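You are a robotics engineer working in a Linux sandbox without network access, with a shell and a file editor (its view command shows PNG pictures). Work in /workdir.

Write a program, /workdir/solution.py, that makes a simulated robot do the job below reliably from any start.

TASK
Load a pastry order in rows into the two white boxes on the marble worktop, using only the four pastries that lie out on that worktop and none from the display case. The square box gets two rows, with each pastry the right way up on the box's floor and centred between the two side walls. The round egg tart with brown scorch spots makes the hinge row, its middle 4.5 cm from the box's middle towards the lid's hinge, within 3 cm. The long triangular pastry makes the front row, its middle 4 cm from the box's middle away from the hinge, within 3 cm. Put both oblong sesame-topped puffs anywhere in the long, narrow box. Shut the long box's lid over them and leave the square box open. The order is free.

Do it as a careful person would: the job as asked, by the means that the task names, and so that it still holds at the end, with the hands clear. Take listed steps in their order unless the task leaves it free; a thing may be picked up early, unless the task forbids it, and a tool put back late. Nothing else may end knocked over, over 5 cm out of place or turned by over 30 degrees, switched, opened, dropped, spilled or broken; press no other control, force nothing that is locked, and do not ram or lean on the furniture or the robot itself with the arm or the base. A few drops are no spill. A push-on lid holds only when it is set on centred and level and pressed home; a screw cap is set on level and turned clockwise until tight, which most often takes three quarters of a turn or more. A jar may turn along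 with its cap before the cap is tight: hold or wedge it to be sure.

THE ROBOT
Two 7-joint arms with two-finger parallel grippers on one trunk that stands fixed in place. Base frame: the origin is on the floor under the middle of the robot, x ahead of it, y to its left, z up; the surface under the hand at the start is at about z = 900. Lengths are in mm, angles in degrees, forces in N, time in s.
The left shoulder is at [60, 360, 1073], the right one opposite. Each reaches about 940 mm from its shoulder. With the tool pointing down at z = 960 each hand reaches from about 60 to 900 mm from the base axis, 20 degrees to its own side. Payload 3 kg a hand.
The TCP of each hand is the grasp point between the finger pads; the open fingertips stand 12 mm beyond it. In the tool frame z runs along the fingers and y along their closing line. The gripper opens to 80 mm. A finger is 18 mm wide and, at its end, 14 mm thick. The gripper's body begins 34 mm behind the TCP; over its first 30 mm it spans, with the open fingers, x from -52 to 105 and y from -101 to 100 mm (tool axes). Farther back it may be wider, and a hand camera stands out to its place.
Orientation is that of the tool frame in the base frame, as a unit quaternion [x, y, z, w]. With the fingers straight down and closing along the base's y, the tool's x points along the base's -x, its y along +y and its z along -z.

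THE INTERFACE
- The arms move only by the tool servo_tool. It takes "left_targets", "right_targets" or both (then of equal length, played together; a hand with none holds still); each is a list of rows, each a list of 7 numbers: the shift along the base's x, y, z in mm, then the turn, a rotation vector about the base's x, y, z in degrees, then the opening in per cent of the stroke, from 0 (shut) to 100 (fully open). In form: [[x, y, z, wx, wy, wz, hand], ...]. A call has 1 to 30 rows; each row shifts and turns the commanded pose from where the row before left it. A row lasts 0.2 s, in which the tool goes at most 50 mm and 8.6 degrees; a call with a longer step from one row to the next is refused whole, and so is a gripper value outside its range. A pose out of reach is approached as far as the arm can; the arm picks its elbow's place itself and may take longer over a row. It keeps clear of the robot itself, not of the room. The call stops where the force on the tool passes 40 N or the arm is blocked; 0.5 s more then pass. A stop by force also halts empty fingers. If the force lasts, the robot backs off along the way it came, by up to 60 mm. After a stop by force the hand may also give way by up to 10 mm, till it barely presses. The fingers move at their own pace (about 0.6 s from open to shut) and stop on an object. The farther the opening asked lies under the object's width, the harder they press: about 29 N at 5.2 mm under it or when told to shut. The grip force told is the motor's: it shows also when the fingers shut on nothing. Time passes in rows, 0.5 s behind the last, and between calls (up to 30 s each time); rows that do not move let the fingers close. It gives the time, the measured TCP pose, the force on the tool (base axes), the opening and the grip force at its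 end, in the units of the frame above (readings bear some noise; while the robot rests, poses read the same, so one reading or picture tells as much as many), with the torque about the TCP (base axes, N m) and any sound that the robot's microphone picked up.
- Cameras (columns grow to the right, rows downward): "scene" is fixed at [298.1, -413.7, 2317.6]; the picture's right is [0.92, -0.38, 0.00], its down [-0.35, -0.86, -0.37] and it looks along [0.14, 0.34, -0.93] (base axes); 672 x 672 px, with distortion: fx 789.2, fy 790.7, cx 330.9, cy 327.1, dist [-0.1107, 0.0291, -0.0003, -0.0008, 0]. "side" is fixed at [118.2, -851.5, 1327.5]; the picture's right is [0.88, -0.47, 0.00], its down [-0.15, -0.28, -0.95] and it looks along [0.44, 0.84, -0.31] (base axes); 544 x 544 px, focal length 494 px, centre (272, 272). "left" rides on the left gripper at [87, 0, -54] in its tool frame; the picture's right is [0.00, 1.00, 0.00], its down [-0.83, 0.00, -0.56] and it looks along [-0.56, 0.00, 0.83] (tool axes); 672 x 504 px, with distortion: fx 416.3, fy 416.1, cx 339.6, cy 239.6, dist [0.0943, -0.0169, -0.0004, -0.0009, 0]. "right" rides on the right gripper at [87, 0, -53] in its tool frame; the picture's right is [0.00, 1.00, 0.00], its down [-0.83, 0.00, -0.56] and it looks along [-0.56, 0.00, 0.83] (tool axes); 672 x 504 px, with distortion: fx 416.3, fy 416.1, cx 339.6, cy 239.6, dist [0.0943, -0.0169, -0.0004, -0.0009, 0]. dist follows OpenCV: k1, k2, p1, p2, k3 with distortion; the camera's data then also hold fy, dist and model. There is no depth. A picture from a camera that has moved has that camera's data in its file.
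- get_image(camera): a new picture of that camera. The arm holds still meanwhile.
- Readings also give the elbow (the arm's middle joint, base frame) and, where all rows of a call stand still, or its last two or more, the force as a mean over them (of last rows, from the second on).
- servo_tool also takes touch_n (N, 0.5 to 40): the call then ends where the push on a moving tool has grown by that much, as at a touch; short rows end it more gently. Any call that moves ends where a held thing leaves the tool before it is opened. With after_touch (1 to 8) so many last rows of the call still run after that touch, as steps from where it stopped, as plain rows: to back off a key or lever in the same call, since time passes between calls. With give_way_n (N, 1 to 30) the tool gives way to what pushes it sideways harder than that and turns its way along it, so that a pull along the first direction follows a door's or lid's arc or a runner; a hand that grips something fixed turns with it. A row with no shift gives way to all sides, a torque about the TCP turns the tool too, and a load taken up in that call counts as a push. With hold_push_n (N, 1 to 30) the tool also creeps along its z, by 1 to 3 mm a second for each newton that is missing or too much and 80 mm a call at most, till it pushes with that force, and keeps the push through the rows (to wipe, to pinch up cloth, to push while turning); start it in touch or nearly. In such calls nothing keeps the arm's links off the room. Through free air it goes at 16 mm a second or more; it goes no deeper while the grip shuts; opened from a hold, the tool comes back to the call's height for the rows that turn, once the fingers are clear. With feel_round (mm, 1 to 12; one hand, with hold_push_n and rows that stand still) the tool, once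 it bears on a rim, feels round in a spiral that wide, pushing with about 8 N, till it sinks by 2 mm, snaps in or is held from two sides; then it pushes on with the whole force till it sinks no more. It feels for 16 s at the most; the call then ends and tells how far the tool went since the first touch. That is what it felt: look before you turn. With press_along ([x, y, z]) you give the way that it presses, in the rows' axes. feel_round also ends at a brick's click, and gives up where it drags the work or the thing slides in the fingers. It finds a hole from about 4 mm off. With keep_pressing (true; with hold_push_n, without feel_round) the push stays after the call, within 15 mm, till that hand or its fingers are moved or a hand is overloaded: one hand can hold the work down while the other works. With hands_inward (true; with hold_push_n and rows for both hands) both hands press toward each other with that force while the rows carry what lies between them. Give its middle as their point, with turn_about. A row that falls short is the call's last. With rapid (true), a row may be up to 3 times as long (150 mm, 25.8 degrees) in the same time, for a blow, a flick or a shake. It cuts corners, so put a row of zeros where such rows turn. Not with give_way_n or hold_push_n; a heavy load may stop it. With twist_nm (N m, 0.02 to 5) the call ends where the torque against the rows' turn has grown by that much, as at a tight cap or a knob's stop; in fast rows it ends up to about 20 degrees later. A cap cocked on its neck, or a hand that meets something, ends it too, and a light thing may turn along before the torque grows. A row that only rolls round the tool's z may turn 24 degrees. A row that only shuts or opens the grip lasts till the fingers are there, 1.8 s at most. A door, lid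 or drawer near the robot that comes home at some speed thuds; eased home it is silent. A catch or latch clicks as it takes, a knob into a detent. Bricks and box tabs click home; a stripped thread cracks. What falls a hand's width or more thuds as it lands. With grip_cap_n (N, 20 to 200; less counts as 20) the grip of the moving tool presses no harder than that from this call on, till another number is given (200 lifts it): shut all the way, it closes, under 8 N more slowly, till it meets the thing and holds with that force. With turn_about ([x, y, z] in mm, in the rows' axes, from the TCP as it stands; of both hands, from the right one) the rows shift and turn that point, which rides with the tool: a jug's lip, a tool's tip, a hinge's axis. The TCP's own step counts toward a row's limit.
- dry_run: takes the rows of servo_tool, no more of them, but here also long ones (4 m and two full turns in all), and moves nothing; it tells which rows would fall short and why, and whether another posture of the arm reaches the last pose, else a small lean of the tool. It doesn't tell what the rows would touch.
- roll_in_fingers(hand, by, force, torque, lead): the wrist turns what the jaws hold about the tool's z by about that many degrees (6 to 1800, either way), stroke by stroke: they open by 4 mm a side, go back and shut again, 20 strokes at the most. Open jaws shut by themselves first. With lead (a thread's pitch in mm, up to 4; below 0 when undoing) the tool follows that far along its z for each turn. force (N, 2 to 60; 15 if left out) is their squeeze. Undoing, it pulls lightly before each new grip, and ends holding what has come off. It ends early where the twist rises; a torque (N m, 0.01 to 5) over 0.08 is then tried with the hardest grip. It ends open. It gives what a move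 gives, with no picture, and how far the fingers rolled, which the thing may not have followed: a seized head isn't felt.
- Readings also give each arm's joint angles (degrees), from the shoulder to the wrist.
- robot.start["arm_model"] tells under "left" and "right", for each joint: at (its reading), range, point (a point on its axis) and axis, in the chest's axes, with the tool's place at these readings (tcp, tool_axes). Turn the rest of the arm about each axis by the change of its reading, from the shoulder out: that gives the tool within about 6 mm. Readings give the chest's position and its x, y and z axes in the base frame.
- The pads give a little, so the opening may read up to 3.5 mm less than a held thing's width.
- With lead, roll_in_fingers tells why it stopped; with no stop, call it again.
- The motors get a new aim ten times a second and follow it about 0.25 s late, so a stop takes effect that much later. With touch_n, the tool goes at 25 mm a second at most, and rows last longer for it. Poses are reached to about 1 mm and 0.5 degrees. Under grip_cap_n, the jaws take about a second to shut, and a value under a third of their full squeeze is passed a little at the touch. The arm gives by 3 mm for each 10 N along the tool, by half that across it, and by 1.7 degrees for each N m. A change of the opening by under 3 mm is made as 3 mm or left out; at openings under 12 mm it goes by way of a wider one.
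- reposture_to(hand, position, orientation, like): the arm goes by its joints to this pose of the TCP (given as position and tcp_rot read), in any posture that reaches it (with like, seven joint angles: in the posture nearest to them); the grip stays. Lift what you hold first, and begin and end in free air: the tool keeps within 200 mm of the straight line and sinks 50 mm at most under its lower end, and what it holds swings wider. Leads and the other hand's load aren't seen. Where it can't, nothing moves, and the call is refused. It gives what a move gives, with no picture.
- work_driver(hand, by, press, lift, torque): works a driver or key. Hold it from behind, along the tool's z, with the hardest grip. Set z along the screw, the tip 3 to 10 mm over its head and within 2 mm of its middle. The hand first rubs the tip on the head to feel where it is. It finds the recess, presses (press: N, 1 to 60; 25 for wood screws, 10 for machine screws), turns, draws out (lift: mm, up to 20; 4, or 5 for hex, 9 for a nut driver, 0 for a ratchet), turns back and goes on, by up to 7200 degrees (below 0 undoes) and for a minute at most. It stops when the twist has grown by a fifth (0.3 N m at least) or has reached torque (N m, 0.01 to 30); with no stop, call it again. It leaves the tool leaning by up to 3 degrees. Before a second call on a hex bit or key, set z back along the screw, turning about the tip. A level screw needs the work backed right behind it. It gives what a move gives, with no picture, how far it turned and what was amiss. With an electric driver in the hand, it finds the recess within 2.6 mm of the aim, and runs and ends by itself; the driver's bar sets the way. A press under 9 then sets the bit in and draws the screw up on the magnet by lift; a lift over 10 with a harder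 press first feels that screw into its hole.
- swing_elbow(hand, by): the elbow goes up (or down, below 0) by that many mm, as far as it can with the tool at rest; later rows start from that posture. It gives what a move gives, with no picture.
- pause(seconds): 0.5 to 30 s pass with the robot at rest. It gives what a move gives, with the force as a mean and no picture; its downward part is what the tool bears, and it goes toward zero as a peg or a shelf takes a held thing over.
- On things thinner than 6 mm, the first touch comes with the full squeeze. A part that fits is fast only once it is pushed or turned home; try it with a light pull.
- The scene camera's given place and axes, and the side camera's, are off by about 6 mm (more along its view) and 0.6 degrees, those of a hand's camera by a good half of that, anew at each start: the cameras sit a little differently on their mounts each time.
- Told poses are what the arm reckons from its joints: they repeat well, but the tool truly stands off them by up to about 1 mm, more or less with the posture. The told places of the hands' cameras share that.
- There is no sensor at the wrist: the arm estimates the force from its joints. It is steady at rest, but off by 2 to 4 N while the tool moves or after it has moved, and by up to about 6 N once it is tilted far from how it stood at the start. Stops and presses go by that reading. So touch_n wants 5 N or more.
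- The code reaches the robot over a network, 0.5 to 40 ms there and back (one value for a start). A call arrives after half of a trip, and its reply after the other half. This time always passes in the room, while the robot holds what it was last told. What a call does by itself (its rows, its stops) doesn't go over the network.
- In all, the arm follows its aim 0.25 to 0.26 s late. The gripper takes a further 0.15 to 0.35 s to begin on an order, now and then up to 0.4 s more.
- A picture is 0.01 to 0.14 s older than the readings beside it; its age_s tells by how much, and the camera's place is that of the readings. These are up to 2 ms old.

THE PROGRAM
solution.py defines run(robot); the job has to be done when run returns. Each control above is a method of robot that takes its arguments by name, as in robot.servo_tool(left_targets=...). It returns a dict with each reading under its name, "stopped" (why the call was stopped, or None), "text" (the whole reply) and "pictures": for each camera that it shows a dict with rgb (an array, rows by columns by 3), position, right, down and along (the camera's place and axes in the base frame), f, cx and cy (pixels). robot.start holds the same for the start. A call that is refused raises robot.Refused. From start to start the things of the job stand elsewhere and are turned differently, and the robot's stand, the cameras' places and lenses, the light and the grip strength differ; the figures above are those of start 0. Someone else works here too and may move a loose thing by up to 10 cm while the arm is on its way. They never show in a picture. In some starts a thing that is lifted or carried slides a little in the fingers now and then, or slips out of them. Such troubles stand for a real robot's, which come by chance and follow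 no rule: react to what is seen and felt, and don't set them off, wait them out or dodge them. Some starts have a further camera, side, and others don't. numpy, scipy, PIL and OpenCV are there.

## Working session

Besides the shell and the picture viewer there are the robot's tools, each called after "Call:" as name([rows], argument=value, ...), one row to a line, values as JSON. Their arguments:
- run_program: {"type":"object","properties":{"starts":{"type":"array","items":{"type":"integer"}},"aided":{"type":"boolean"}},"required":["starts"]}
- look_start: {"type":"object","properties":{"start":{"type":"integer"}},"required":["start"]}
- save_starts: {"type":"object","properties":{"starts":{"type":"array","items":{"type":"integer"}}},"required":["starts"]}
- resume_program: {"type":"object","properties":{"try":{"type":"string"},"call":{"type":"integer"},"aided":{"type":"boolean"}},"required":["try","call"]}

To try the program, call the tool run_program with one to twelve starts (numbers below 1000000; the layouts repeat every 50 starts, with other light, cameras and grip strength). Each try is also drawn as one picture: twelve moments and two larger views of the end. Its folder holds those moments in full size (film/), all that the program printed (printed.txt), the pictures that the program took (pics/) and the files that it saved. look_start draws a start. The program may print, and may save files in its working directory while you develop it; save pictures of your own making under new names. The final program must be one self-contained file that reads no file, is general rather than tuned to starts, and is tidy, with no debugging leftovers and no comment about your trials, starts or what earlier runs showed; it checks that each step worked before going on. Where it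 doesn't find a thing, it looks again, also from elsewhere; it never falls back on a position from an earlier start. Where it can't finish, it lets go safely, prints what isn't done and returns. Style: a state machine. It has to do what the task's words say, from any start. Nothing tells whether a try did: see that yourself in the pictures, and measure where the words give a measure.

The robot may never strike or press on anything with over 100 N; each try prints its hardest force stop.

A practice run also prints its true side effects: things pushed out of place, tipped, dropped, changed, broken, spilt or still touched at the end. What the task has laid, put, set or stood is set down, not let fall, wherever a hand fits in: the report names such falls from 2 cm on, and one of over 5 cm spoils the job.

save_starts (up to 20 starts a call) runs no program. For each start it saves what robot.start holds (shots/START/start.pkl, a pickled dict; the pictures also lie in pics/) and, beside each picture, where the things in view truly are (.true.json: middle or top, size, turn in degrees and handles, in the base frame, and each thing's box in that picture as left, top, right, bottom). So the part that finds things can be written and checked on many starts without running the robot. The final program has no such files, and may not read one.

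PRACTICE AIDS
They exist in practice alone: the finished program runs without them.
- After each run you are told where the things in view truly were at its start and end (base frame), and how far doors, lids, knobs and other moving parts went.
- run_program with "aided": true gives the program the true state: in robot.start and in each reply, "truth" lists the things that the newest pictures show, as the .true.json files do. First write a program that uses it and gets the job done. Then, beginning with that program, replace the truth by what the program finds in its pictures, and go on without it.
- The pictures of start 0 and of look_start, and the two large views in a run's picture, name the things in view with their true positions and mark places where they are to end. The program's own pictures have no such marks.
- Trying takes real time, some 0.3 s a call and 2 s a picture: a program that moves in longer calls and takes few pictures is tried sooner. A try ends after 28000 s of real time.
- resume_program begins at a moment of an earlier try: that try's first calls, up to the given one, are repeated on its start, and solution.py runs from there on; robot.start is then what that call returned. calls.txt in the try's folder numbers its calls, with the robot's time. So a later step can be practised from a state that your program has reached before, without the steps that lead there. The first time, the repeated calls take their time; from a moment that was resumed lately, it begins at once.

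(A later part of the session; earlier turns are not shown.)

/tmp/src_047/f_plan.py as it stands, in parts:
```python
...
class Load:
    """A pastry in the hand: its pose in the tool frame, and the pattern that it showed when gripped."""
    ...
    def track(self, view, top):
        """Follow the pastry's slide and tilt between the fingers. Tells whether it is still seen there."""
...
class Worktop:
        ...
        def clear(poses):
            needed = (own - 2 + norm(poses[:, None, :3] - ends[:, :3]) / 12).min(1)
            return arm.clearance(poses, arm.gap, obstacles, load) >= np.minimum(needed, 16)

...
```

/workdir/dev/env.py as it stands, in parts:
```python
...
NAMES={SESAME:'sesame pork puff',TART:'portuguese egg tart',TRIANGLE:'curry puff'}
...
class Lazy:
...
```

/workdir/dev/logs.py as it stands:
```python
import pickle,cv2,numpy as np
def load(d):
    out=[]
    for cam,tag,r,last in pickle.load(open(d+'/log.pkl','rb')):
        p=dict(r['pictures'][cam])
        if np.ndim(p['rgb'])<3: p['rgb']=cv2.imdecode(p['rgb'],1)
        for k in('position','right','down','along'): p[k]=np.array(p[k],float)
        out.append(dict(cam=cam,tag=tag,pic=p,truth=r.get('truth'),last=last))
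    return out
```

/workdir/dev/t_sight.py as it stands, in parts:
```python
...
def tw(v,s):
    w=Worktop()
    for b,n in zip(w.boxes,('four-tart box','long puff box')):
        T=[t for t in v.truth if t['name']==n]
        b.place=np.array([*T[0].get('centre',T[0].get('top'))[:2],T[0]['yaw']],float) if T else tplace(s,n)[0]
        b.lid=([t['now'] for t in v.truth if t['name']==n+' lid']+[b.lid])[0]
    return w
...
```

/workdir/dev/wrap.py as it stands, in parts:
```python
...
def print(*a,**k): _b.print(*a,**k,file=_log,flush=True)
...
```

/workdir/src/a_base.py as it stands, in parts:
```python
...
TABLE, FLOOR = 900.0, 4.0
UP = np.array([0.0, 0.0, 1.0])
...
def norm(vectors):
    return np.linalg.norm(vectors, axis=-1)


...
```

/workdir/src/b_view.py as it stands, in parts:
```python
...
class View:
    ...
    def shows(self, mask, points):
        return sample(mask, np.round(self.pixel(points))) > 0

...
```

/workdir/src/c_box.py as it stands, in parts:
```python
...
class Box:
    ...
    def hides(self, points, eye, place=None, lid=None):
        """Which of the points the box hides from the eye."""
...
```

```bash
cd /workdir; grep -h END runs/049*/out.txt; grep -v "^    >" runs/049_start2/out.txt | cut -c1-230 | head -190
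```

```text
END calls 498 t 622.9 cpu 76.280620571 MB 282
END calls 467 t 588.7 cpu 70.004043536 MB 296
END calls 699 t 976.5 cpu 155.772653189 MB 287
END calls 433 t 542.3 cpu 65.678323456 MB 283
END calls 533 t 685.7 cpu 91.925898111 MB 285
END calls 442 t 569.1 cpu 85.080378516 MB 294
END calls 521 t 644.1 cpu 96.403443269 MB 283
END calls 456 t 585.4 cpu 65.85478936 MB 280
END calls 431 t 553.0 cpu 72.264028812 MB 292
END calls 430 t 542.7 cpu 65.092061013 MB 290
SURVEY call 0 t=0
  found [('egg', [644.0, 503.0, -2.0]), ('ses', [487.0, 171.0, 143.0]), ('ses', [555.0, -131.0, 131.0]), ('tri', [478.0, 437.0, 272.0])] [array([664.6, 339.9, 184.4]), array([707.6,  51.3, 119.9])] 1312 [(array([-6.6, -1.5,  6.5])
MEASURE call 64 t=93
  box #78 square box 0.56 [664.4 338.9 184.3] lid 115 changed [-0.2 -1.  -0.1] err [ 0.4 -1.1  0.3] z 901 tilt 0 [115.0]
  box #100 long box 0.56 [706.5  51.3 119.9] lid 98 changed [-1.1 -0.   0. ] err [-0.5  0.3 -0.1] z 901 tilt 0 [98.0]
  found [('egg', [644.0, 503.0, -2.0]), ('ses', [487.0, 172.0, -38.0]), ('ses', [555.0, -131.0, 131.0]), ('tri', [478.0, 437.0, 272.0])] [array([664.4, 338.9, 184.3]), array([706.5,  51.3, 119.9])] 1309 [(array([-6.6, -1.5,  6.5])
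CHOOSE call 100 t=155
  move sesame puff boxed left (-13, 0) cost 0.2 7.9 [ 554.5 -130.9  130.9] -> [725.   19.3 209.9] cpu 10
APPROACH call 100 t=155
    ~106 r [350, -650, 1360, -45, 13, 0] n 5 top 1360 off 0.9 0.1 26s gap 79.9 sq 0.0
    ~113 l [549, -124, 989, -49, -13, 0] n 6 top 1298 off 0.3 0.4 10s gap 79.9 sq 0.1
  sight #116 ses True 0.95 [ 555.1 -131.6  128.8] err [ 1.1 -0.6  0.8] z 919 tilt 0 
  sight #118 ses True 1.20 [ 555.4 -132.2  127.9] err [ 1.4 -1.2 -0.1] z 919 tilt 0 
GRIP call 119 t=195
    sink #137 True 920.3 42.8 1.7 peak 4.8
  pinch 2.22 gap 42.8
CARRY call 142 t=216
  track #144 True 0.96 z 935 tilt 1 err [ 0.4 -2.5  0.7] z 935 tilt 0
    SOUND ['heard: thud']
  pinch 0.06 gap 42.2
PUT_BACK call 150 t=224
  pinch 0.04 gap 42.2
RELEASE call 154 t=228
LOCATE call 156 t=230
    ~158 l [546, -116, 1034, -60, 5, 0] n 1 top 1034 off 0.4 0.2 3s gap 52.0 sq 0.0
  sight #161 ses False 0.00 [ 552.7 -128.6  127.9] err [ 61.7 -12.6  52.9] z 137 tilt 173 
    ~164 l [608, -97, 1122, -150, 5, 0] n 2 top 1122 off 0.4 0.3 5s gap 79.9 sq 0.1
  sight #165 ses False 0.00 [ 552.7 -128.6  127.9] err [ 61.7 -12.6  52.9] z 137 tilt 173 
    ~168 l [585, -184, 1122, -240, 5, 0] n 2 top 1122 off 0.7 0.2 5s gap 79.9 sq 0.0
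  sight #169 ses False 0.00 [ 552.7 -128.6  127.9] err [ 61.7 -12.6  52.9] z 137 tilt 173 
SURVEY call 169 t=245
  found [('ses', [487.0, 171.0, -37.0]), ('egg', [644.0, 503.0, -11.0]), ('tri', [478.0, 437.0, 271.0])] [array([664.2, 339.7, 184.4]), array([706.9,  52. , 119.8])] 1344 [(array([-6.6, -1.5,  6.5]), array([ 0. , -0.4, -0.3])), (a
MEASURE call 229 t=332
  box #244 square box 0.57 [664.1 338.8 184.4] lid 115 changed [-0.2 -1.   0. ] err [ 0.1 -1.2  0.4] z 901 tilt 0 [115.0]
  box #267 long box 0.53 [706.5  51.3 119.8] lid 98 changed [-0.5 -0.7 -0. ] err [-0.5  0.3 -0.2] z 901 tilt 0 [98.0]
  found [('egg', [644.0, 504.0, -1.0]), ('ses', [487.0, 172.0, 141.0]), ('tri', [478.0, 437.0, 271.0])] [array([664.1, 338.8, 184.4]), array([706.5,  51.3, 119.8])] 1330 [(array([-6.6, -1.5,  6.5]), array([ 0. , -0.4, -0.3])), (ar
SURVEY call 267 t=397
  found [('egg', [644.0, 504.0, 27.0]), ('ses', [487.0, 171.0, -37.0]), ('tri', [478.0, 437.0, 272.0])] [array([664.4, 338.9, 184.3]), array([666.3, 378.7, 184.5])] 1361 [(array([-6.6, -1.5,  6.5]), array([ 0. , -0.4, -0.2])), (ar
MEASURE call 320 t=473
  box #333 square box 0.58 [664.2 339.  184.5] lid 115 changed [-0.2  0.1  0.2] err [ 0.2 -1.   0.5] z 901 tilt 0 [115.0]
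MEASURE: the long box is not in sight
RECOVER call 346 t=519
    ~350 l [350, 650, 1360, 45, 13, 0] n 3 top 1360 off 0.6 0.2 7s gap 79.9 sq 0.1
SURVEY call 350 t=526
  found [('egg', [644.0, 504.0, -0.0]), ('tri', [478.0, 437.0, 272.0]), ('ses', [488.0, 170.0, -37.0])] [array([664. , 339. , 184.4]), array([625. , 330.7,  93.9])] 1302 [(array([-6.6, -1.5,  6.5]), array([ 0. , -0.4, -0.2])), (ar
MEASURE call 397 t=584
  box #410 square box 0.52 [664.4 338.5 184.2] lid 115 changed [ 0.4 -0.5 -0.2] err [ 0.4 -1.5  0.2] z 901 tilt 0 [115.0]
MEASURE: the long box is not in sight
RECOVER call 422 t=626
    ~427 l [350, 650, 1360, 45, 13, 0] n 4 top 1360 off 0.9 0.2 8s gap 79.9 sq 0.1
SURVEY call 427 t=634
  found [('egg', [644.0, 503.0, 10.0]), ('tri', [478.0, 437.0, 272.0]), ('ses', [488.0, 170.0, -37.0])] [array([664.1, 340.1, 184.4]), array([707.9,  50.2, 120.1])] 1376 [(array([-6.6, -1.5,  6.5]), array([ 0. , -0.4, -0.3])), (ar
MEASURE call 471 t=694
  box #485 square box 0.55 [664.1 338.7 184.4] lid 115 changed [ 0.  -1.4  0. ] err [ 0.1 -1.3  0.4] z 901 tilt 0 [115.0]
  box #507 long box 0.49 [707.1  50.9 119.6] lid 98 changed [-0.7  0.6 -0.5] err [ 0.1 -0.1 -0.4] z 901 tilt 0 [98.0]
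  found [('egg', [644.0, 503.0, 10.0]), ('tri', [478.0, 437.0, 272.0]), ('ses', [488.0, 171.0, 140.0])] [array([664.1, 338.7, 184.4]), array([707.1,  50.9, 119.6])] 1418 [(array([-6.6, -1.5,  6.5]), array([ 0. , -0.4, -0.3])), (ar
CHOOSE call 507 t=749
  move sesame puff boxed left (-13, 0) cost 0.3 7.9 [488.4 171.3 140.2] -> [725.4  18.7 209.6] cpu 5
APPROACH call 507 t=749
    ~513 r [350, -650, 1360, -45, 13, 0] n 5 top 1360 off 1.3 0.3 20s gap 79.9 sq 0.1
    ~519 l [481, 177, 989, -40, -13, 0] n 5 top 1286 off 0.4 0.2 8s gap 79.9 sq 0.0
  sight #522 ses True 0.99 [488.1 170.5 143.1] err [-0.9  1.5  0.1] z 919 tilt 0 
  sight #524 ses True 1.04 [488.3 170.2 143.1] err [-0.7  1.2  0.1] z 919 tilt 0 
GRIP call 525 t=781
    sink #543 True 920.3 42.8 2.3 peak 6.5
  pinch 2.02 gap 42.8
CARRY call 548 t=802
  track #550 True 0.97 z 935 tilt 0 err [-0.6  2.8 -0.9] z 935 tilt 0
  track #552 True 0.93 z 988 tilt 1 err [-0.5  2.8 -0.9] z 988 tilt 0
    ~554 l [481, 74, 1005, -65, -13, 0] n 1 top 1005 off 0.8 0.1 3s gap 42.8 sq 2.3
  track #555 True 0.84 z 1005 tilt 1 err [ 0.7  2.7 -0.8] z 1005 tilt 0
    ~557 l [481, 19, 1005, -94, -13, 0] n 1 top 1005 off 0.5 0.4 3s gap 42.8 sq 1.9
  track #558 True 0.06 z 1009 tilt 4 err [ -1.3 -15.7  -3.7] z 987 tilt 66
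    ~560 l [591, 19, 1100, -94, -13, 0] n 1 top 1100 off 0.5 0.3 3s gap 42.8 sq 1.9
  track #561 True 0.14 z 1104 tilt 4 err [ -1.9 -15.5  -4.2] z 1082 tilt 67
    ~563 l [701, 19, 1100, -94, -13, 0] n 1 top 1100 off 0.2 0.3 3s gap 42.8 sq 2.0
  track #564 True 0.13 z 1105 tilt 4 err [ -1.8 -13.6  -7.2] z 1080 tilt 79
    ~566 l [756, 74, 1100, -122, -13, 0] n 1 top 1100 off 0.3 0.1 3s gap 42.8 sq 1.9
  track #567 True 0.07 z 1102 tilt 4 err [ -8.5 -12.8  -8.4] z 1080 tilt 82
    ~569 l [725, 19, 1015, -150, -13, 0] n 1 top 1015 off 0.7 0.3 3s gap 42.8 sq 2.0
SET_DOWN call 569 t=823
  track #570 True 0.08 z 1017 tilt 5 err [-14.6  -6.4 -10.7] z 995 tilt 82
  in_place #570 False 0.06 [ 0.8 -0.   0.2] err [-75.9 -41.1 -22.4] z 901 tilt 0
PUT_BACK call 571 t=825
    ~573 l [725, 19, 1015, -150, -13, 0] n 1 top 1015 off 0.5 0.1 2s gap 42.8 sq 2.1
    ~575 l [756, 74, 1100, -122, -13, 0] n 1 top 1100 off 0.6 0.3 2s gap 42.8 sq 1.8
    ~577 l [701, 19, 1100, -94, -13, 0] n 1 top 1100 off 0.7 0.2 3s gap 42.8 sq 2.3
    ~579 l [591, 18, 1100, -94, -13, 0] n 1 top 1100 off 0.7 0.2 3s gap 42.8 sq 2.2
    ~581 l [481, 18, 1005, -93, -13, 0] n 1 top 1005 off 0.5 0.1 3s gap 42.8 sq 1.7
    ~583 l [481, 74, 1006, -65, -13, 0] n 1 top 1006 off 0.5 0.2 2s gap 42.8 sq 1.8
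    ~585 l [481, 176, 989, -37, -13, 0] n 1 top 989 off 0.5 0.2 2s gap 42.8 sq 1.7
    STOP stopped in row 4 (left hand): the force on the tool changed by as much as was asked; the c
RELEASE call 588 t=846
LOCATE call 592 t=851
    ~597 l [709, 43, 1104, -120, 25, 0] n 4 top 1104 off 0.6 0.1 7s gap 51.7 sq 0.1
    ~603 l [755, 34, 1099, -210, 5, 0] n 2 top 1102 off 0.8 0.3 5s gap 79.9 sq 0.1
    ~607 l [694, 94, 1099, -60, 5, 0] n 2 top 1099 off 0.5 0.2 6s gap 79.9 sq 0.1
  box #608 long box 0.10 [781.7  92.7 321.8] lid 98 changed [ 74.6  41.8 202.2] err [ -1.3   0.7 179.8] z 901 tilt 0 [71.4]
    ~613 l [489, 146, 1032, -90, 25, 0] n 4 top 1099 off 0.6 0.2 7s gap 79.9 sq 0.0
  sight #614 ses True 0.90 [508.9 153.7 144.1] err [-1.1  0.7  0.1] z 919 tilt 0 
CHOOSE call 614 t=879
  move sesame puff boxed left (-18, 0) cost 3.6 8.1 [508.9 153.7 144.1] -> [810.8  69.8 411.8] cpu 4
APPROACH call 614 t=879
    ~617 l [499, 161, 988, -36, -18, 0] n 2 top 1005 off 0.5 0.2 8s gap 79.9 sq 0.0
  sight #620 ses True 1.01 [509.1 153.6 144.4] err [-0.9  0.6  0.4] z 919 tilt 0 
  sight #622 ses True 1.17 [509.5 153.4 144.1] err [-0.5  0.4  0.1] z 919 tilt 0 
GRIP call 623 t=892
    sink #641 True 920.2 41.8 3.2 peak 4.3
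  pinch 2.74 gap 41.8
CARRY call 646 t=913
  track #648 True 0.96 z 934 tilt 0 err [-0.2  1.2 -0.8] z 935 tilt 0
  track #650 True 0.91 z 987 tilt 0 err [-0.3  1.4 -0.8] z 987 tilt 0
    ~652 l [609, 70, 1005, 52, -18, 0] n 1 top 1005 off 0.4 0.2 5s gap 41.8 sq 2.6
  track #653 True 0.83 z 1004 tilt 0 err [-0.1 -0.9 -0.2] z 1004 tilt 0
    ~655 l [640, 70, 1007, 52, -18, 0] n 1 top 1007 off 0.2 0.2 2s gap 41.8 sq 2.9
  track #656 True 0.79 z 1005 tilt 1 err [-0.2 -1.2 -0.8] z 1006 tilt 0
    ~658 l [710, 70, 1010, 52, -18, 0] n 1 top 1010 off 0.3 0.2 2s gap 41.8 sq 2.6
  track #659 True 0.82 z 1008 tilt 0 err [-0.1  0.3 -0.4] z 1009 tilt 0
    ~661 l [811, 70, 1015, 52, -18, 0] n 1 top 1015 off 0.4 0.2 3s gap 41.8 sq 2.8
SET_DOWN call 661 t=929
  track #662 True 0.84 z 1014 tilt 0 err [-0.4 -0.  -0.4] z 1014 tilt 0
  in_place #662 False 0.04 [-0.4 -2.4  0.9] err [-72.3 -42.3 176.8] z 901 tilt 0
  track #665 True 0.86 z 959 tilt 1 err [-0.6 -0.9 -1.2] z 959 tilt 0
RELEASE call 667 t=936
LOCATE call 671 t=940
    ~677 l [789, 57, 1032, -150, 25, 0] n 5 top 1100 off 0.4 0.3 10s gap 52.0 sq 0.0
  in_place #680 False 0.12 [-0.8 -1.1  0.2] err [-83.3 -59.3 173.8] z 901 tilt 0
    ~682 l [768, 71, 1104, -120, 25, 0] n 1 top 1104 off 0.4 0.3 3s gap 79.9 sq 0.0
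    ~689 l [753, 46, 1099, 60, 5, 0] n 5 top 1170 off 0.4 0.1 9s gap 79.9 sq 0.1
    ~692 l [702, 84, 1151, 0, 5, 0] n 1 top 1151 off 0.3 0.2 3s gap 79.9 sq 0.1
  box #693 long box 0.20 [1032.4  -18.3   91.1] lid 98 changed [ 250.7 -111.  -230.7] err [ 167.4 -170.3  -56.9] z 901 tilt 0 [70.0]
  sight #693 ses False 0.00 [1031.7   18.7  541.1] err [221.7 -54.3 -49.9] z 919 tilt 0 
LOCATE: no place to look from
RECOVER call 693 t=968
    ~699 l [350, 650, 1360, 45, 13, 0] n 5 top 1360 off 0.6 0.1 9s gap 79.9 sq 0.1
FINISH call 699 t=976
Not done: 1 sesame puff not in its place.
Not done: 1 triangular pastry not in its place.
Not done: 1 egg tart not in its place.
Not done: the long box's lid is not shut.
END calls 699 t 976.5 cpu 155.772653189 MB 287
```

View /workdir/runs/049_start2/film.png

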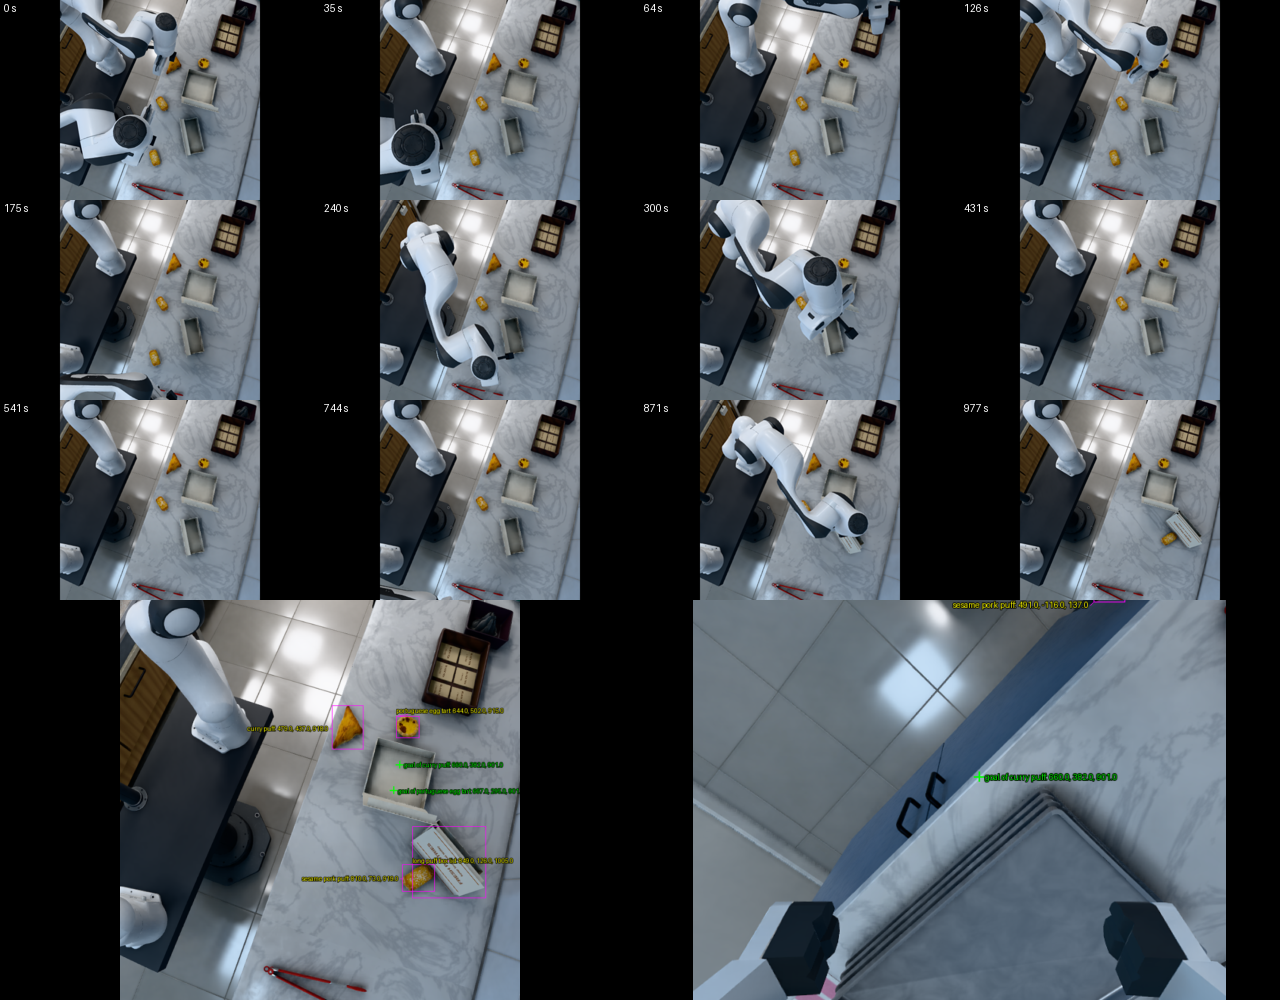

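```bash
cd /workdir; cat dev/mktracks.py dev/t_track.py dev/env.py dev/see.py; ls -la data; grep -h "track #" runs/03[4-9]*/out.txt runs/04*/out.txt | awk '{print $3, int($4*10)/10}' | sort | uniq -c; grep "track #" runs/03[2-9]*/out.txt runs/04*/out.txt | awk '$5<0.55' | cut -c6-150
```

```text
"""collect grip sequences -> data/tracks.pkl"""
exec(open('/workdir/dev/t_sight.py').read().split("if __name__")[0])
S=[]
for d in sorted(glob.glob('/workdir/runs/0[2-9]*')):
    try: V=runviews(d)
    except Exception: continue
    if '027' in d: continue
    s=int(d.split('start')[1])%50;seq=None
    def near(v,k0=None): return min(((k,t) for k,name in NAMES.items() for t in v.truth if t['name']==name and k0 in(None,k)),key=lambda kt:math.dist(kt[1]['centre'],v.tcp),default=(None,None))
    for n,l in V.items():
        if l.tag not in('grip','carry','set_down') or l.truth is None: continue
        if l.tag=='grip':
            k,t=near(l);seq=None
            if t: seq=dict(run=d.split('/')[-1],s=s,kind=k.name,ref=(l.l,l.f),t=t,views=[]);S.append(seq)
        elif seq: seq['views'].append((l.l,l.f,near(l,k)[1]))
S=[q for q in S if q['views']];print(len(S),sum(len(q['views']) for q in S));pickle.dump(S,open('/workdir/data/tracks.pkl','wb'))
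"""python dev/t_track.py variantfile [step]"""
exec(open('/workdir/dev/t_sight.py').read().split("if __name__")[0])
_c=climb;C=[]
def climb(*a):
    r=_c(*a);C.append(r[1]);return r
exec(open(sys.argv[1]).read())
R=[];t0=time.time()
for q in pickle.load(open('/workdir/data/tracks.pkl','rb'))[::int((sys.argv[2:]+[1])[0])]:
    k=[k for k in NAMES if k.name==q['kind']][0];t=q['t'];v=Lazy(*q['ref'])()
    if t.get('tilt',0)>20: continue
    try: L=Load(k,np.r_[t['centre'][:2],TABLE],t['yaw'],v);c0=(t['centre']-v.tcp)@v.axes
    except Trouble: print('noshow',q['run'],v.n);continue
    for l,f,t in q['views']:
        v=Lazy(l,f)();C.clear();ok=L.track(v,tw(v,q['s']))
        slid=norm((t['centre']-v.tcp)@v.axes-c0) if t else 999;c=v.tcp+v.axes@(L.origin+L.axes@(k.size[2]/2*UP))
        R.append((q['run'],v.n,k.name[:3],round(C[0],2),bool(ok),bool(L.steady),round(slid),t.get('tilt',0) if t else 0,round(float(norm(c-t['centre'])),1) if t else 999,round(np.degrees(np.arccos(min(1,L.level@L.axes[:,2]))))))
        if R[-1][6]>12 or R[-1][7]>20: break
good=[r for r in R if r[6]<=6 and r[7]<=8];bad=[r for r in R if r[6]>12 or r[7]>20]
print(len(good),len(bad),f'{time.time()-t0:.0f}s')
for k in('ses','egg','tri'): G=[r for r in good if r[2]==k];print(k,'like',np.percentile([r[3] for r in G],[0,2,10,50]),'err',np.percentile([r[8] for r in G],[50,90,98,100]),'alarms',sum(not(r[4] and r[5]) for r in G))
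print('missed',[r for r in bad if r[4] and r[5]]);print('bad',sorted((r[3],r[2],int(r[5])) for r in bad)[::-1]);print('mid',[r[2:] for r in R if r not in good and r not in bad])
print('worst',[r[:4] for r in sorted(good,key=lambda r:r[3])[:4]],[r[:3]+r[8:] for r in sorted(good,key=lambda r:-r[8])[:4]])
import sys,glob,time;sys.path.insert(0,'/workdir/dev')
for f in sorted(glob.glob('/workdir/src/*.py')): exec(compile(open(f).read(),f,'exec'))
from logs import load;from layouts import start,truth;from mont import mont
np.set_printoptions(precision=2,suppress=True,linewidth=170)
cv2.setNumThreads(1)
def mkview(l,mount):
    h=l['cam'];la=l['last']
    v=View(l['pic'],np.array(la[h+'_position']),Rotation.from_quat(la[h+'_tcp_rot']).as_matrix(),la[h+'_finger_gap'],mount);v.tag=l['tag'];v.hand=h;v.truth=l['truth'];return v
def views(d,cal=True):
    M={h:np.zeros(3) for h in HANDS}
    V=[mkview(l,M[l['cam']]) for l in load(d) if l['cam'] in HANDS]
    for h in HANDS:
        W=[v for v in V if v.hand==h and v.gap>78][:3]
        if W and cal: M[h][:]=calibrate(W)[0]
    return V
def tplace(s,name): return [np.array(t['centre'][:2]+[t['yaw']]) for t in truth(s) if t['name']==name]
DIRS={int(d.split('start')[1]):d for d in sorted(glob.glob('/workdir/data/01[23]*'))}
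def show(v,gamma=0.8): return np.ascontiguousarray((255*(v.rgb[:,:,::-1]/255)**gamma).astype(np.uint8))
NAMES={SESAME:'sesame pork puff',TART:'portuguese egg tart',TRIANGLE:'curry puff'}
class Fake:
    def __init__(s,n): s.start=start(n)
def world(s):
    w=Worktop();w.square.place=tplace(s,'four-tart box')[0];w.long.place=tplace(s,'long puff box')[0]
    w.pastries=[Pastry(k,p) for k,n in NAMES.items() for p in tplace(s,n)]
    a=wrap(tplace(s,'curry puff')[0][2]+90,180);w.find_wall=lambda v:(a,(w.feet@heading(a)).min()+520);w.chart([])
    for p in tplace(s,'tongs'): w.clutter=np.vstack([w.clutter,placed(np.array([(x,y,z) for x in range(-135,136,10) for y in(-22,0,22) for z in(15,30)],float),p)])
    r=Fake(s);return w,[Arm(r,h) for h in HANDS]
import pickle
def runviews(d):
    """views of a run with the dev wrapper, by call number"""
    d=d if '/' in d else '/workdir/runs/'+d
    L=pickle.load(open(d+'/views.pkl','rb'));F=sorted((f for f in glob.glob(d+'/pics/*.png') if '/000_' not in f),key=lambda f:int(f.split('/')[-1].split('_')[0]))
    out={}
    if len(F)!=len(L): print('pics',len(F),'views',len(L))
    for l,f in zip(L,F):
        out[l['n']]=Lazy(l,f)
    return out
class Lazy:
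    def __init__(s,l,f): s.l=l;s.f=f;s.tag=l['tag'];s.truth=l['truth'];s.tcp=l['tcp'];s.n=l['n']
    def __call__(s):
        l=s.l;v=View(dict(l['pic'],rgb=np.ascontiguousarray(cv2.imread(s.f)[:,:,::-1])),l['tcp'],l['axes'],l['gap'],l['mount'] if l['mount'].ndim>1 else np.array([l['mount'],0*UP]));v.truth=l['truth'];v.tag=l['tag'];v.hand=l['hand'];v.n=l['n'];return v
def overlay(v):
    im=show(v);cv2.drawContours(im,outlines(v.baked),-1,(0,255,0),1);cv2.drawContours(im,cv2.findContours(v.free,cv2.RETR_LIST,1)[0],-1,(255,0,0),1);return im
"""python dev/see.py RUN n n-1 ...   (n-k: k-th view before the one at or before call n)"""
exec(open('/workdir/dev/env.py').read())
ims=[];lab=[]
for a in sys.argv[1:]:
    if 'start' in a: V=runviews(a);K=list(V);continue
    n,*k=map(int,a.split('-'));n=K[max(i for i,m in enumerate(K) if m<=n)-sum(k)]
    ims.append(overlay(V[n]()));lab.append(str(n))
mont(ims,'/tmp/m.png',3 if len(ims) in(3,5,6) else 4,0.6 if len(ims) in(3,5,6) else 0.5,lab)
total 55716
drwxr-xr-x 19 agent agent    4096 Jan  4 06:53 .
drwxr-xr-x  9 agent agent    4096 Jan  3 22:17 ..
drwxr-xr-x  2 agent agent    4096 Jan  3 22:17 011_start0
drwxr-xr-x  2 agent agent    4096 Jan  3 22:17 012_start17
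drwxr-xr-x  2 agent agent    4096 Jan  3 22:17 012_start18
drwxr-xr-x  2 agent agent    4096 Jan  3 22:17 012_start4
drwxr-xr-x  2 agent agent    4096 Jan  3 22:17 012_start9
drwxr-xr-x  2 agent agent    4096 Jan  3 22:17 013_start1
drwxr-xr-x  2 agent agent    4096 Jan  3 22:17 013_start10
drwxr-xr-x  2 agent agent    4096 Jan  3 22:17 013_start13
drwxr-xr-x  2 agent agent    4096 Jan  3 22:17 013_start15
drwxr-xr-x  2 agent agent    4096 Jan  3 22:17 013_start19
drwxr-xr-x  2 agent agent    4096 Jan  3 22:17 013_start2
drwxr-xr-x  2 agent agent    4096 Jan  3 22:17 013_start24
drwxr-xr-x  2 agent agent    4096 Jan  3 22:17 013_start31
drwxr-xr-x  2 agent agent    4096 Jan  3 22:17 013_start34
drwxr-xr-x  2 agent agent    4096 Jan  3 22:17 013_start37
drwxr-xr-x  2 agent agent    4096 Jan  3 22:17 013_start39
drwxr-xr-x  2 agent agent    4096 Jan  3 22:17 013_start6
-rw-r--r--  1 agent agent 1346494 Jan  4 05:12 routes_0.pkl
-rw-r--r--  1 agent agent 1572086 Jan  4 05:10 routes_1.pkl
-rw-r--r--  1 agent agent 1498962 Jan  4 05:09 routes_10.pkl
-rw-r--r--  1 agent agent 1259044 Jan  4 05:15 routes_11.pkl
-rw-r--r--  1 agent agent 1259044 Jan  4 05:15 routes_12.pkl
-rw-r--r--  1 agent agent 1259044 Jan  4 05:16 routes_13.pkl
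-rw-r--r--  1 agent agent 1259044 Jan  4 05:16 routes_14.pkl
-rw-r--r--  1 agent agent 1655465 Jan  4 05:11 routes_15.pkl
-rw-r--r--  1 agent agent 1413519 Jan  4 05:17 routes_16.pkl
-rw-r--r--  1 agent agent 1259044 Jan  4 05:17 routes_17.pkl
-rw-r--r--  1 agent agent 1179004 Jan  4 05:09 routes_18.pkl
-rw-r--r--  1 agent agent 1339030 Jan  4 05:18 routes_19.pkl
-rw-r--r--  1 agent agent 1194817 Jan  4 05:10 routes_2.pkl
-rw-r--r--  1 agent agent 1259044 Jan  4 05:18 routes_20.pkl
-rw-r--r--  1 agent agent 1259023 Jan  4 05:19 routes_21.pkl
-rw-r--r--  1 agent agent 1418918 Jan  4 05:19 routes_22.pkl
-rw-r--r--  1 agent agent 1338969 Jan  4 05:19 routes_23.pkl
-rw-r--r--  1 agent agent 1259044 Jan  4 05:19 routes_24.pkl
-rw-r--r--  1 agent agent 1498280 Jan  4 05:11 routes_25.pkl
-rw-r--r--  1 agent agent 1338960 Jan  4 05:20 routes_26.pkl
-rw-r--r--  1 agent agent 1259044 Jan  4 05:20 routes_27.pkl
-rw-r--r--  1 agent agent 1259044 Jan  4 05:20 routes_28.pkl
-rw-r--r--  1 agent agent 1578926 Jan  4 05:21 routes_29.pkl
-rw-r--r--  1 agent agent 1259044 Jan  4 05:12 routes_3.pkl
-rw-r--r--  1 agent agent 1259044 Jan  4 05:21 routes_30.pkl
-rw-r--r--  1 agent agent 1338957 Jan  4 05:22 routes_31.pkl
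-rw-r--r--  1 agent agent 1498968 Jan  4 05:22 routes_32.pkl
-rw-r--r--  1 agent agent 1259029 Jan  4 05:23 routes_33.pkl
-rw-r--r--  1 agent agent 1259044 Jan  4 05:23 routes_34.pkl
-rw-r--r--  1 agent agent 1259044 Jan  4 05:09 routes_35.pkl
-rw-r--r--  1 agent agent 1893360 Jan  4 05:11 routes_36.pkl
-rw-r--r--  1 agent agent 1194511 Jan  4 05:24 routes_37.pkl
-rw-r--r--  1 agent agent 1422378 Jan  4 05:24 routes_38.pkl
-rw-r--r--  1 agent agent 1259044 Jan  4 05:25 routes_39.pkl
-rw-r--r--  1 agent agent 1893363 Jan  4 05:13 routes_4.pkl
-rw-r--r--  1 agent agent 1179004 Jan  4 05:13 routes_5.pkl
-rw-r--r--  1 agent agent 1259044 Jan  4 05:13 routes_6.pkl
-rw-r--r--  1 agent agent 1259044 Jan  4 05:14 routes_7.pkl
-rw-r--r--  1 agent agent 1419028 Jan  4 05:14 routes_8.pkl
-rw-r--r--  1 agent agent 1419055 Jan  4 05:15 routes_9.pkl
-rw-r--r--  1 agent agent 2598462 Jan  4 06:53 tracks.pkl
      4 False 0
      4 False 0.1
      1 False 0.2
      1 False 0.3
      5 False 0.4
      1 False 0.8
      3 True 0
      2 True 0.1
      1 True 0.2
      3 True 0.3
      2 True 0.4
     13 True 0.5
     36 True 0.6
    139 True 0.7
    437 True 0.8
    440 True 0.9
032_start2/out.txt:  track #377 False 0.04 z 988 tilt 0 err [  0.6   1.6 -21.8] z 919 tilt 0
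032_start2/out.txt:  track #424 False 0.00 z 987 tilt 1 err [-16.1 -49.8 -18.1] z 918 tilt 170
033_start2/out.txt:  track #124 False 0.13 z 934 tilt 0 err [  -4.2   -0.6 -178.8] z 929 tilt 147
034_start1/out.txt:  track #393 True 0.53 z 1010 tilt 1 err [-2.9  2.1 -0.4] z 1010 tilt 0
034_start11/out.txt:  track #198 False 0.41 z 1005 tilt 1 err [3.4 2.1 0.5] z 1005 tilt 1
034_start12/out.txt:  track #332 False 0.11 z 988 tilt 0 err [ 46.1 -18.8  -4.8] z 919 tilt 167
034_start12/out.txt:  track #452 True 0.35 z 986 tilt 7 err [-0.1 -0.8  0. ] z 991 tilt 0
034_start12/out.txt:  track #455 True 0.38 z 992 tilt 7 err [-0.1 -0.9  0. ] z 996 tilt 0
034_start12/out.txt:  track #458 True 0.34 z 990 tilt 13 err [-0.2 -1.5  0. ] z 999 tilt 0
034_start3/out.txt:  track #132 True 0.50 z 987 tilt 0 err [1.7 1.9 0.1] z 988 tilt 0
034_start35/out.txt:  track #210 True 0.54 z 1103 tilt 12 err [ 1.6 -0.9  1.4] z 1099 tilt 6
034_start6/out.txt:  track #148 False 0.42 z 1100 tilt 1 err [-1.2  0.4  0.3] z 1099 tilt 0
034_start6/out.txt:  track #289 False 0.13 z 1100 tilt 1 err [ 0.4  2.8 -1.6] z 1100 tilt 0
034_start6/out.txt:  track #362 False 0.29 z 1099 tilt 1 err [ 0.2  3.  -0.5] z 1099 tilt 0
034_start6/out.txt:  track #425 False 0.44 z 987 tilt 1 err [-0.8  3.   1.6] z 987 tilt 0
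034_start6/out.txt:  track #479 True 0.50 z 989 tilt 1 err [-1.2  2.9 -1. ] z 988 tilt 0
034_start6/out.txt:  track #482 False 0.18 z 1100 tilt 1 err [-0.9  2.6 -1. ] z 1099 tilt 0
034_start6/out.txt:  track #548 True 0.41 z 1100 tilt 1 err [ 0.5  2.8 -0.9] z 1099 tilt 0
034_start6/out.txt:  track #551 False 0.40 z 1066 tilt 1 err [ 1.7  2.1 -0.6] z 1067 tilt 0
034_start6/out.txt:  track #613 True 0.47 z 989 tilt 2 err [-0.4  3.1 -1.5] z 988 tilt 0
034_start6/out.txt:  track #616 False 0.34 z 1005 tilt 2 err [-0.6  3.5 -1.5] z 1004 tilt 0
034_start6/out.txt:  track #679 False 0.43 z 987 tilt 0 err [-1.1  2.3  2.6] z 987 tilt 0
037_start6/out.txt:  track #240 True 0.22 z 960 tilt 6 err [-0.4  5.1  2.1] z 958 tilt 0
040_start26/out.txt:  track #345 False 0.14 z 985 tilt 10 err [-2.9  2.5 -8.3] z 976 tilt 55
040_start26/out.txt:  track #444 False 0.05 z 985 tilt 8 err [-2.8  2.3 -9.7] z 976 tilt 55
040_start26/out.txt:  track #493 False 0.08 z 985 tilt 10 err [-4.   2.  -9.4] z 976 tilt 55
040_start26/out.txt:  track #541 False 0.00 z 985 tilt 9 err [-2.1  2.5 -9.7] z 976 tilt 55
040_start26/out.txt:  track #590 False 0.05 z 985 tilt 10 err [-3.8  3.5 -7.8] z 976 tilt 55
049_start2/out.txt:  track #558 True 0.06 z 1009 tilt 4 err [ -1.3 -15.7  -3.7] z 987 tilt 66
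049_start2/out.txt:  track #561 True 0.14 z 1104 tilt 4 err [ -1.9 -15.5  -4.2] z 1082 tilt 67
049_start2/out.txt:  track #564 True 0.13 z 1105 tilt 4 err [ -1.8 -13.6  -7.2] z 1080 tilt 79
049_start2/out.txt:  track #567 True 0.07 z 1102 tilt 4 err [ -8.5 -12.8  -8.4] z 1080 tilt 82
049_start2/out.txt:  track #570 True 0.08 z 1017 tilt 5 err [-14.6  -6.4 -10.7] z 995 tilt 82
```

```bash
cd /workdir; sed -n '/^CARRY call 142/,/^RELEASE call 154/p' runs/049_start2/out.txt | cut -c1-200; python dev/see.py 049_start2 142 144 548 555 558 564
```

```text
CARRY call 142 t=216
    >143 l [555, -132, 936, -52, -13, 0] off 0.7 0.3 el 5 F [1.1 1.1 0. ] gap 42.8 sq 2.0
  track #144 True 0.96 z 935 tilt 1 err [ 0.4 -2.5  0.7] z 935 tilt 0
    >145 l [550, -125, 989, -52, -13, 0] off 0.7 0.3 el 4 F [ 0.5  0.2 -1.2] gap 42.8 sq 0.0
    SOUND ['heard: thud']
  pinch 0.06 gap 42.2
PUT_BACK call 150 t=224
  pinch 0.04 gap 42.2
RELEASE call 154 t=228
```

View /tmp/m.png

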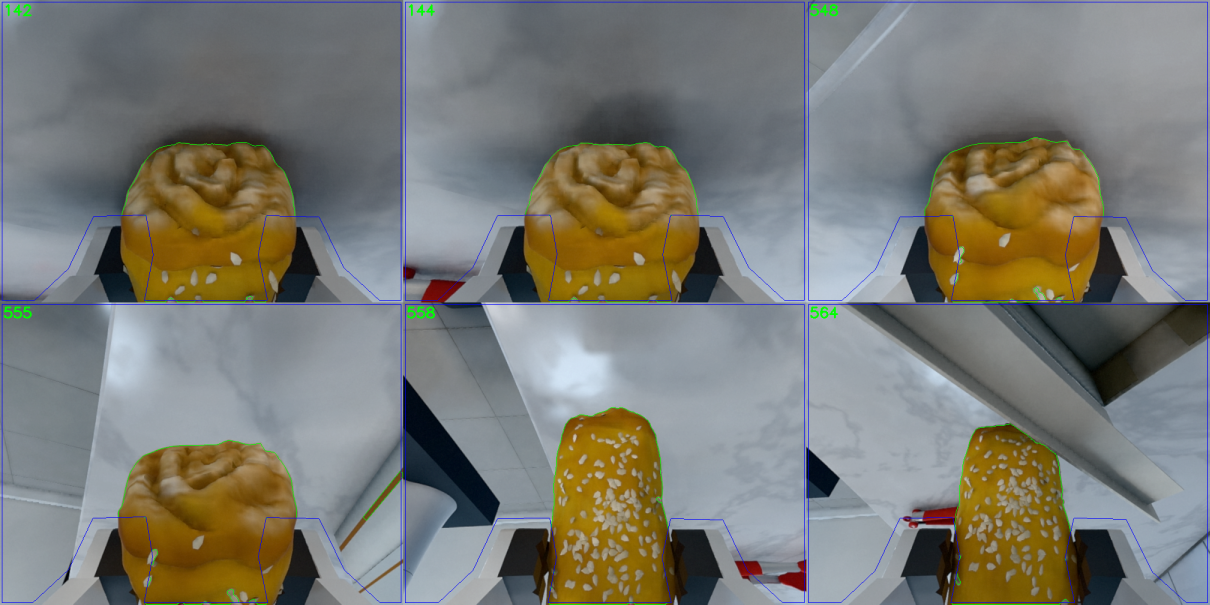

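```bash
cd /workdir; export OMP_NUM_THREADS=1 OPENBLAS_NUM_THREADS=1; cat dev/t_sight.py | head -20; python dev/mktracks.py 2>&1 | tail -1
cat > dev/t_track2.py <<'E'
"""python dev/t_track2.py part nparts -> /tmp/tr_part.pkl"""
exec(open('/workdir/dev/t_sight.py').read().split("if __name__")[0])
_c=climb;C=[]
def climb(*a):
    r=_c(*a);C.append(r[1]);return r
R=[];t0=time.time()
for q in pickle.load(open('/workdir/data/tracks.pkl','rb'))[int(sys.argv[1])::int(sys.argv[2])]:
    k=[k for k in NAMES if k.name==q['kind']][0];t=q['t'];v0=v=Lazy(*q['ref'])()
    if t.get('tilt',0)>20: continue
    try: L=Load(k,np.r_[t['centre'][:2],TABLE],t['yaw'],v);c0=(t['centre']-v.tcp)@v.axes
    except Trouble: print('noshow',q['run'],v.n);continue
    W=lambda v:(L.points@L.axes.T+L.origin)@v.axes.T+v.tcp
    m0=v.shows(v.baked,W(v))
    for l,f,t in q['views']:
        v=Lazy(l,f)();C.clear();top=tw(v,q['s']);ok=L.track(v,top)
        sh=~top.hides(W(v)-4*UP,v.eye)&v.shows(v.free,W(v));m=v.shows(v.baked,W(v))
        slid=norm((t['centre']-v.tcp)@v.axes-c0) if t else 999;c=v.tcp+v.axes@(L.origin+L.axes@(k.size[2]/2*UP))
        R.append(dict(run=q['run'],n=v.n,k=k.name[:3],coarse=round(C[0],2),fine=round(C[1],2),ok=bool(ok),steady=bool(L.steady),slid=round(slid),tilt=t.get('tilt',0) if t else 0,err=round(float(norm(c-t['centre'])),1) if t else 999,
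          lost=round(float((m0&~m&sh).sum()/max(1,(m0&sh).sum())),2),agree=round(float((m==m0)[sh].mean()),2)))
        if slid>40: break
pickle.dump(R,open(f'/tmp/tr_{sys.argv[1]}.pkl','wb'));print(len(R),time.time()-t0)
E
(python dev/t_track2.py 0 2 & python dev/t_track2.py 1 2; wait) 2>&1 | tail
```

```text
"""rating and error of Silhouette.fit near the truth on logged views: python dev/t_sight.py RUN.."""
exec(open('/workdir/dev/env.py').read())
def tw(v,s):
    w=Worktop()
    for b,n in zip(w.boxes,('four-tart box','long puff box')):
        T=[t for t in v.truth if t['name']==n]
        b.place=np.array([*T[0].get('centre',T[0].get('top'))[:2],T[0]['yaw']],float) if T else tplace(s,n)[0]
        b.lid=([t['now'] for t in v.truth if t['name']==n+' lid']+[b.lid])[0]
    return w
if __name__=='__main__':
  R={}
  for d in sys.argv[1:]:
    s=int(d.split('start')[1])%50
    for n,l in runviews(d).items():
        if l.tag not in('locate','check','approach','measure') or n>640: continue
        v=l();w=tw(v,s);S=silhouettes(v,w.boxes)
        for k,name in NAMES.items():
            for t in v.truth:
                if t['name']!=name or t.get('tilt',0)>5: continue
                p=np.array([*t['centre'][:2],t['yaw']],float);sk=placed(k.skin,p)
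303 1673
    seed = best_of(lambda c: rate(c, coarse, shown[::1 + len(shown) // 300]), seeds)
                             ~~~~^^^^^^^^^^^^^^^^^^^^^^^^^^^^^^^^^^^^^^^^^^^
  File "/workdir/src/f_plan.py", line 41, in rate
    seen, pattern = sample(details[blur], pixels), self.pattern[blur][chosen]
                    ~~~~~~^^^^^^^^^^^^^^^^^^^^^^^
  File "/workdir/src/b_view.py", line 14, in sample
    values = cv2.remap(image, grid.reshape(-1, 512, 2), None, cv2.INTER_LINEAR)
cv2.error: OpenCV(4.12.0) /io/opencv/modules/imgproc/src/imgwarp.cpp:1703: error: (-215:Assertion failed) !_map1.empty() in function 'remap'

831 247.45266890525818
```

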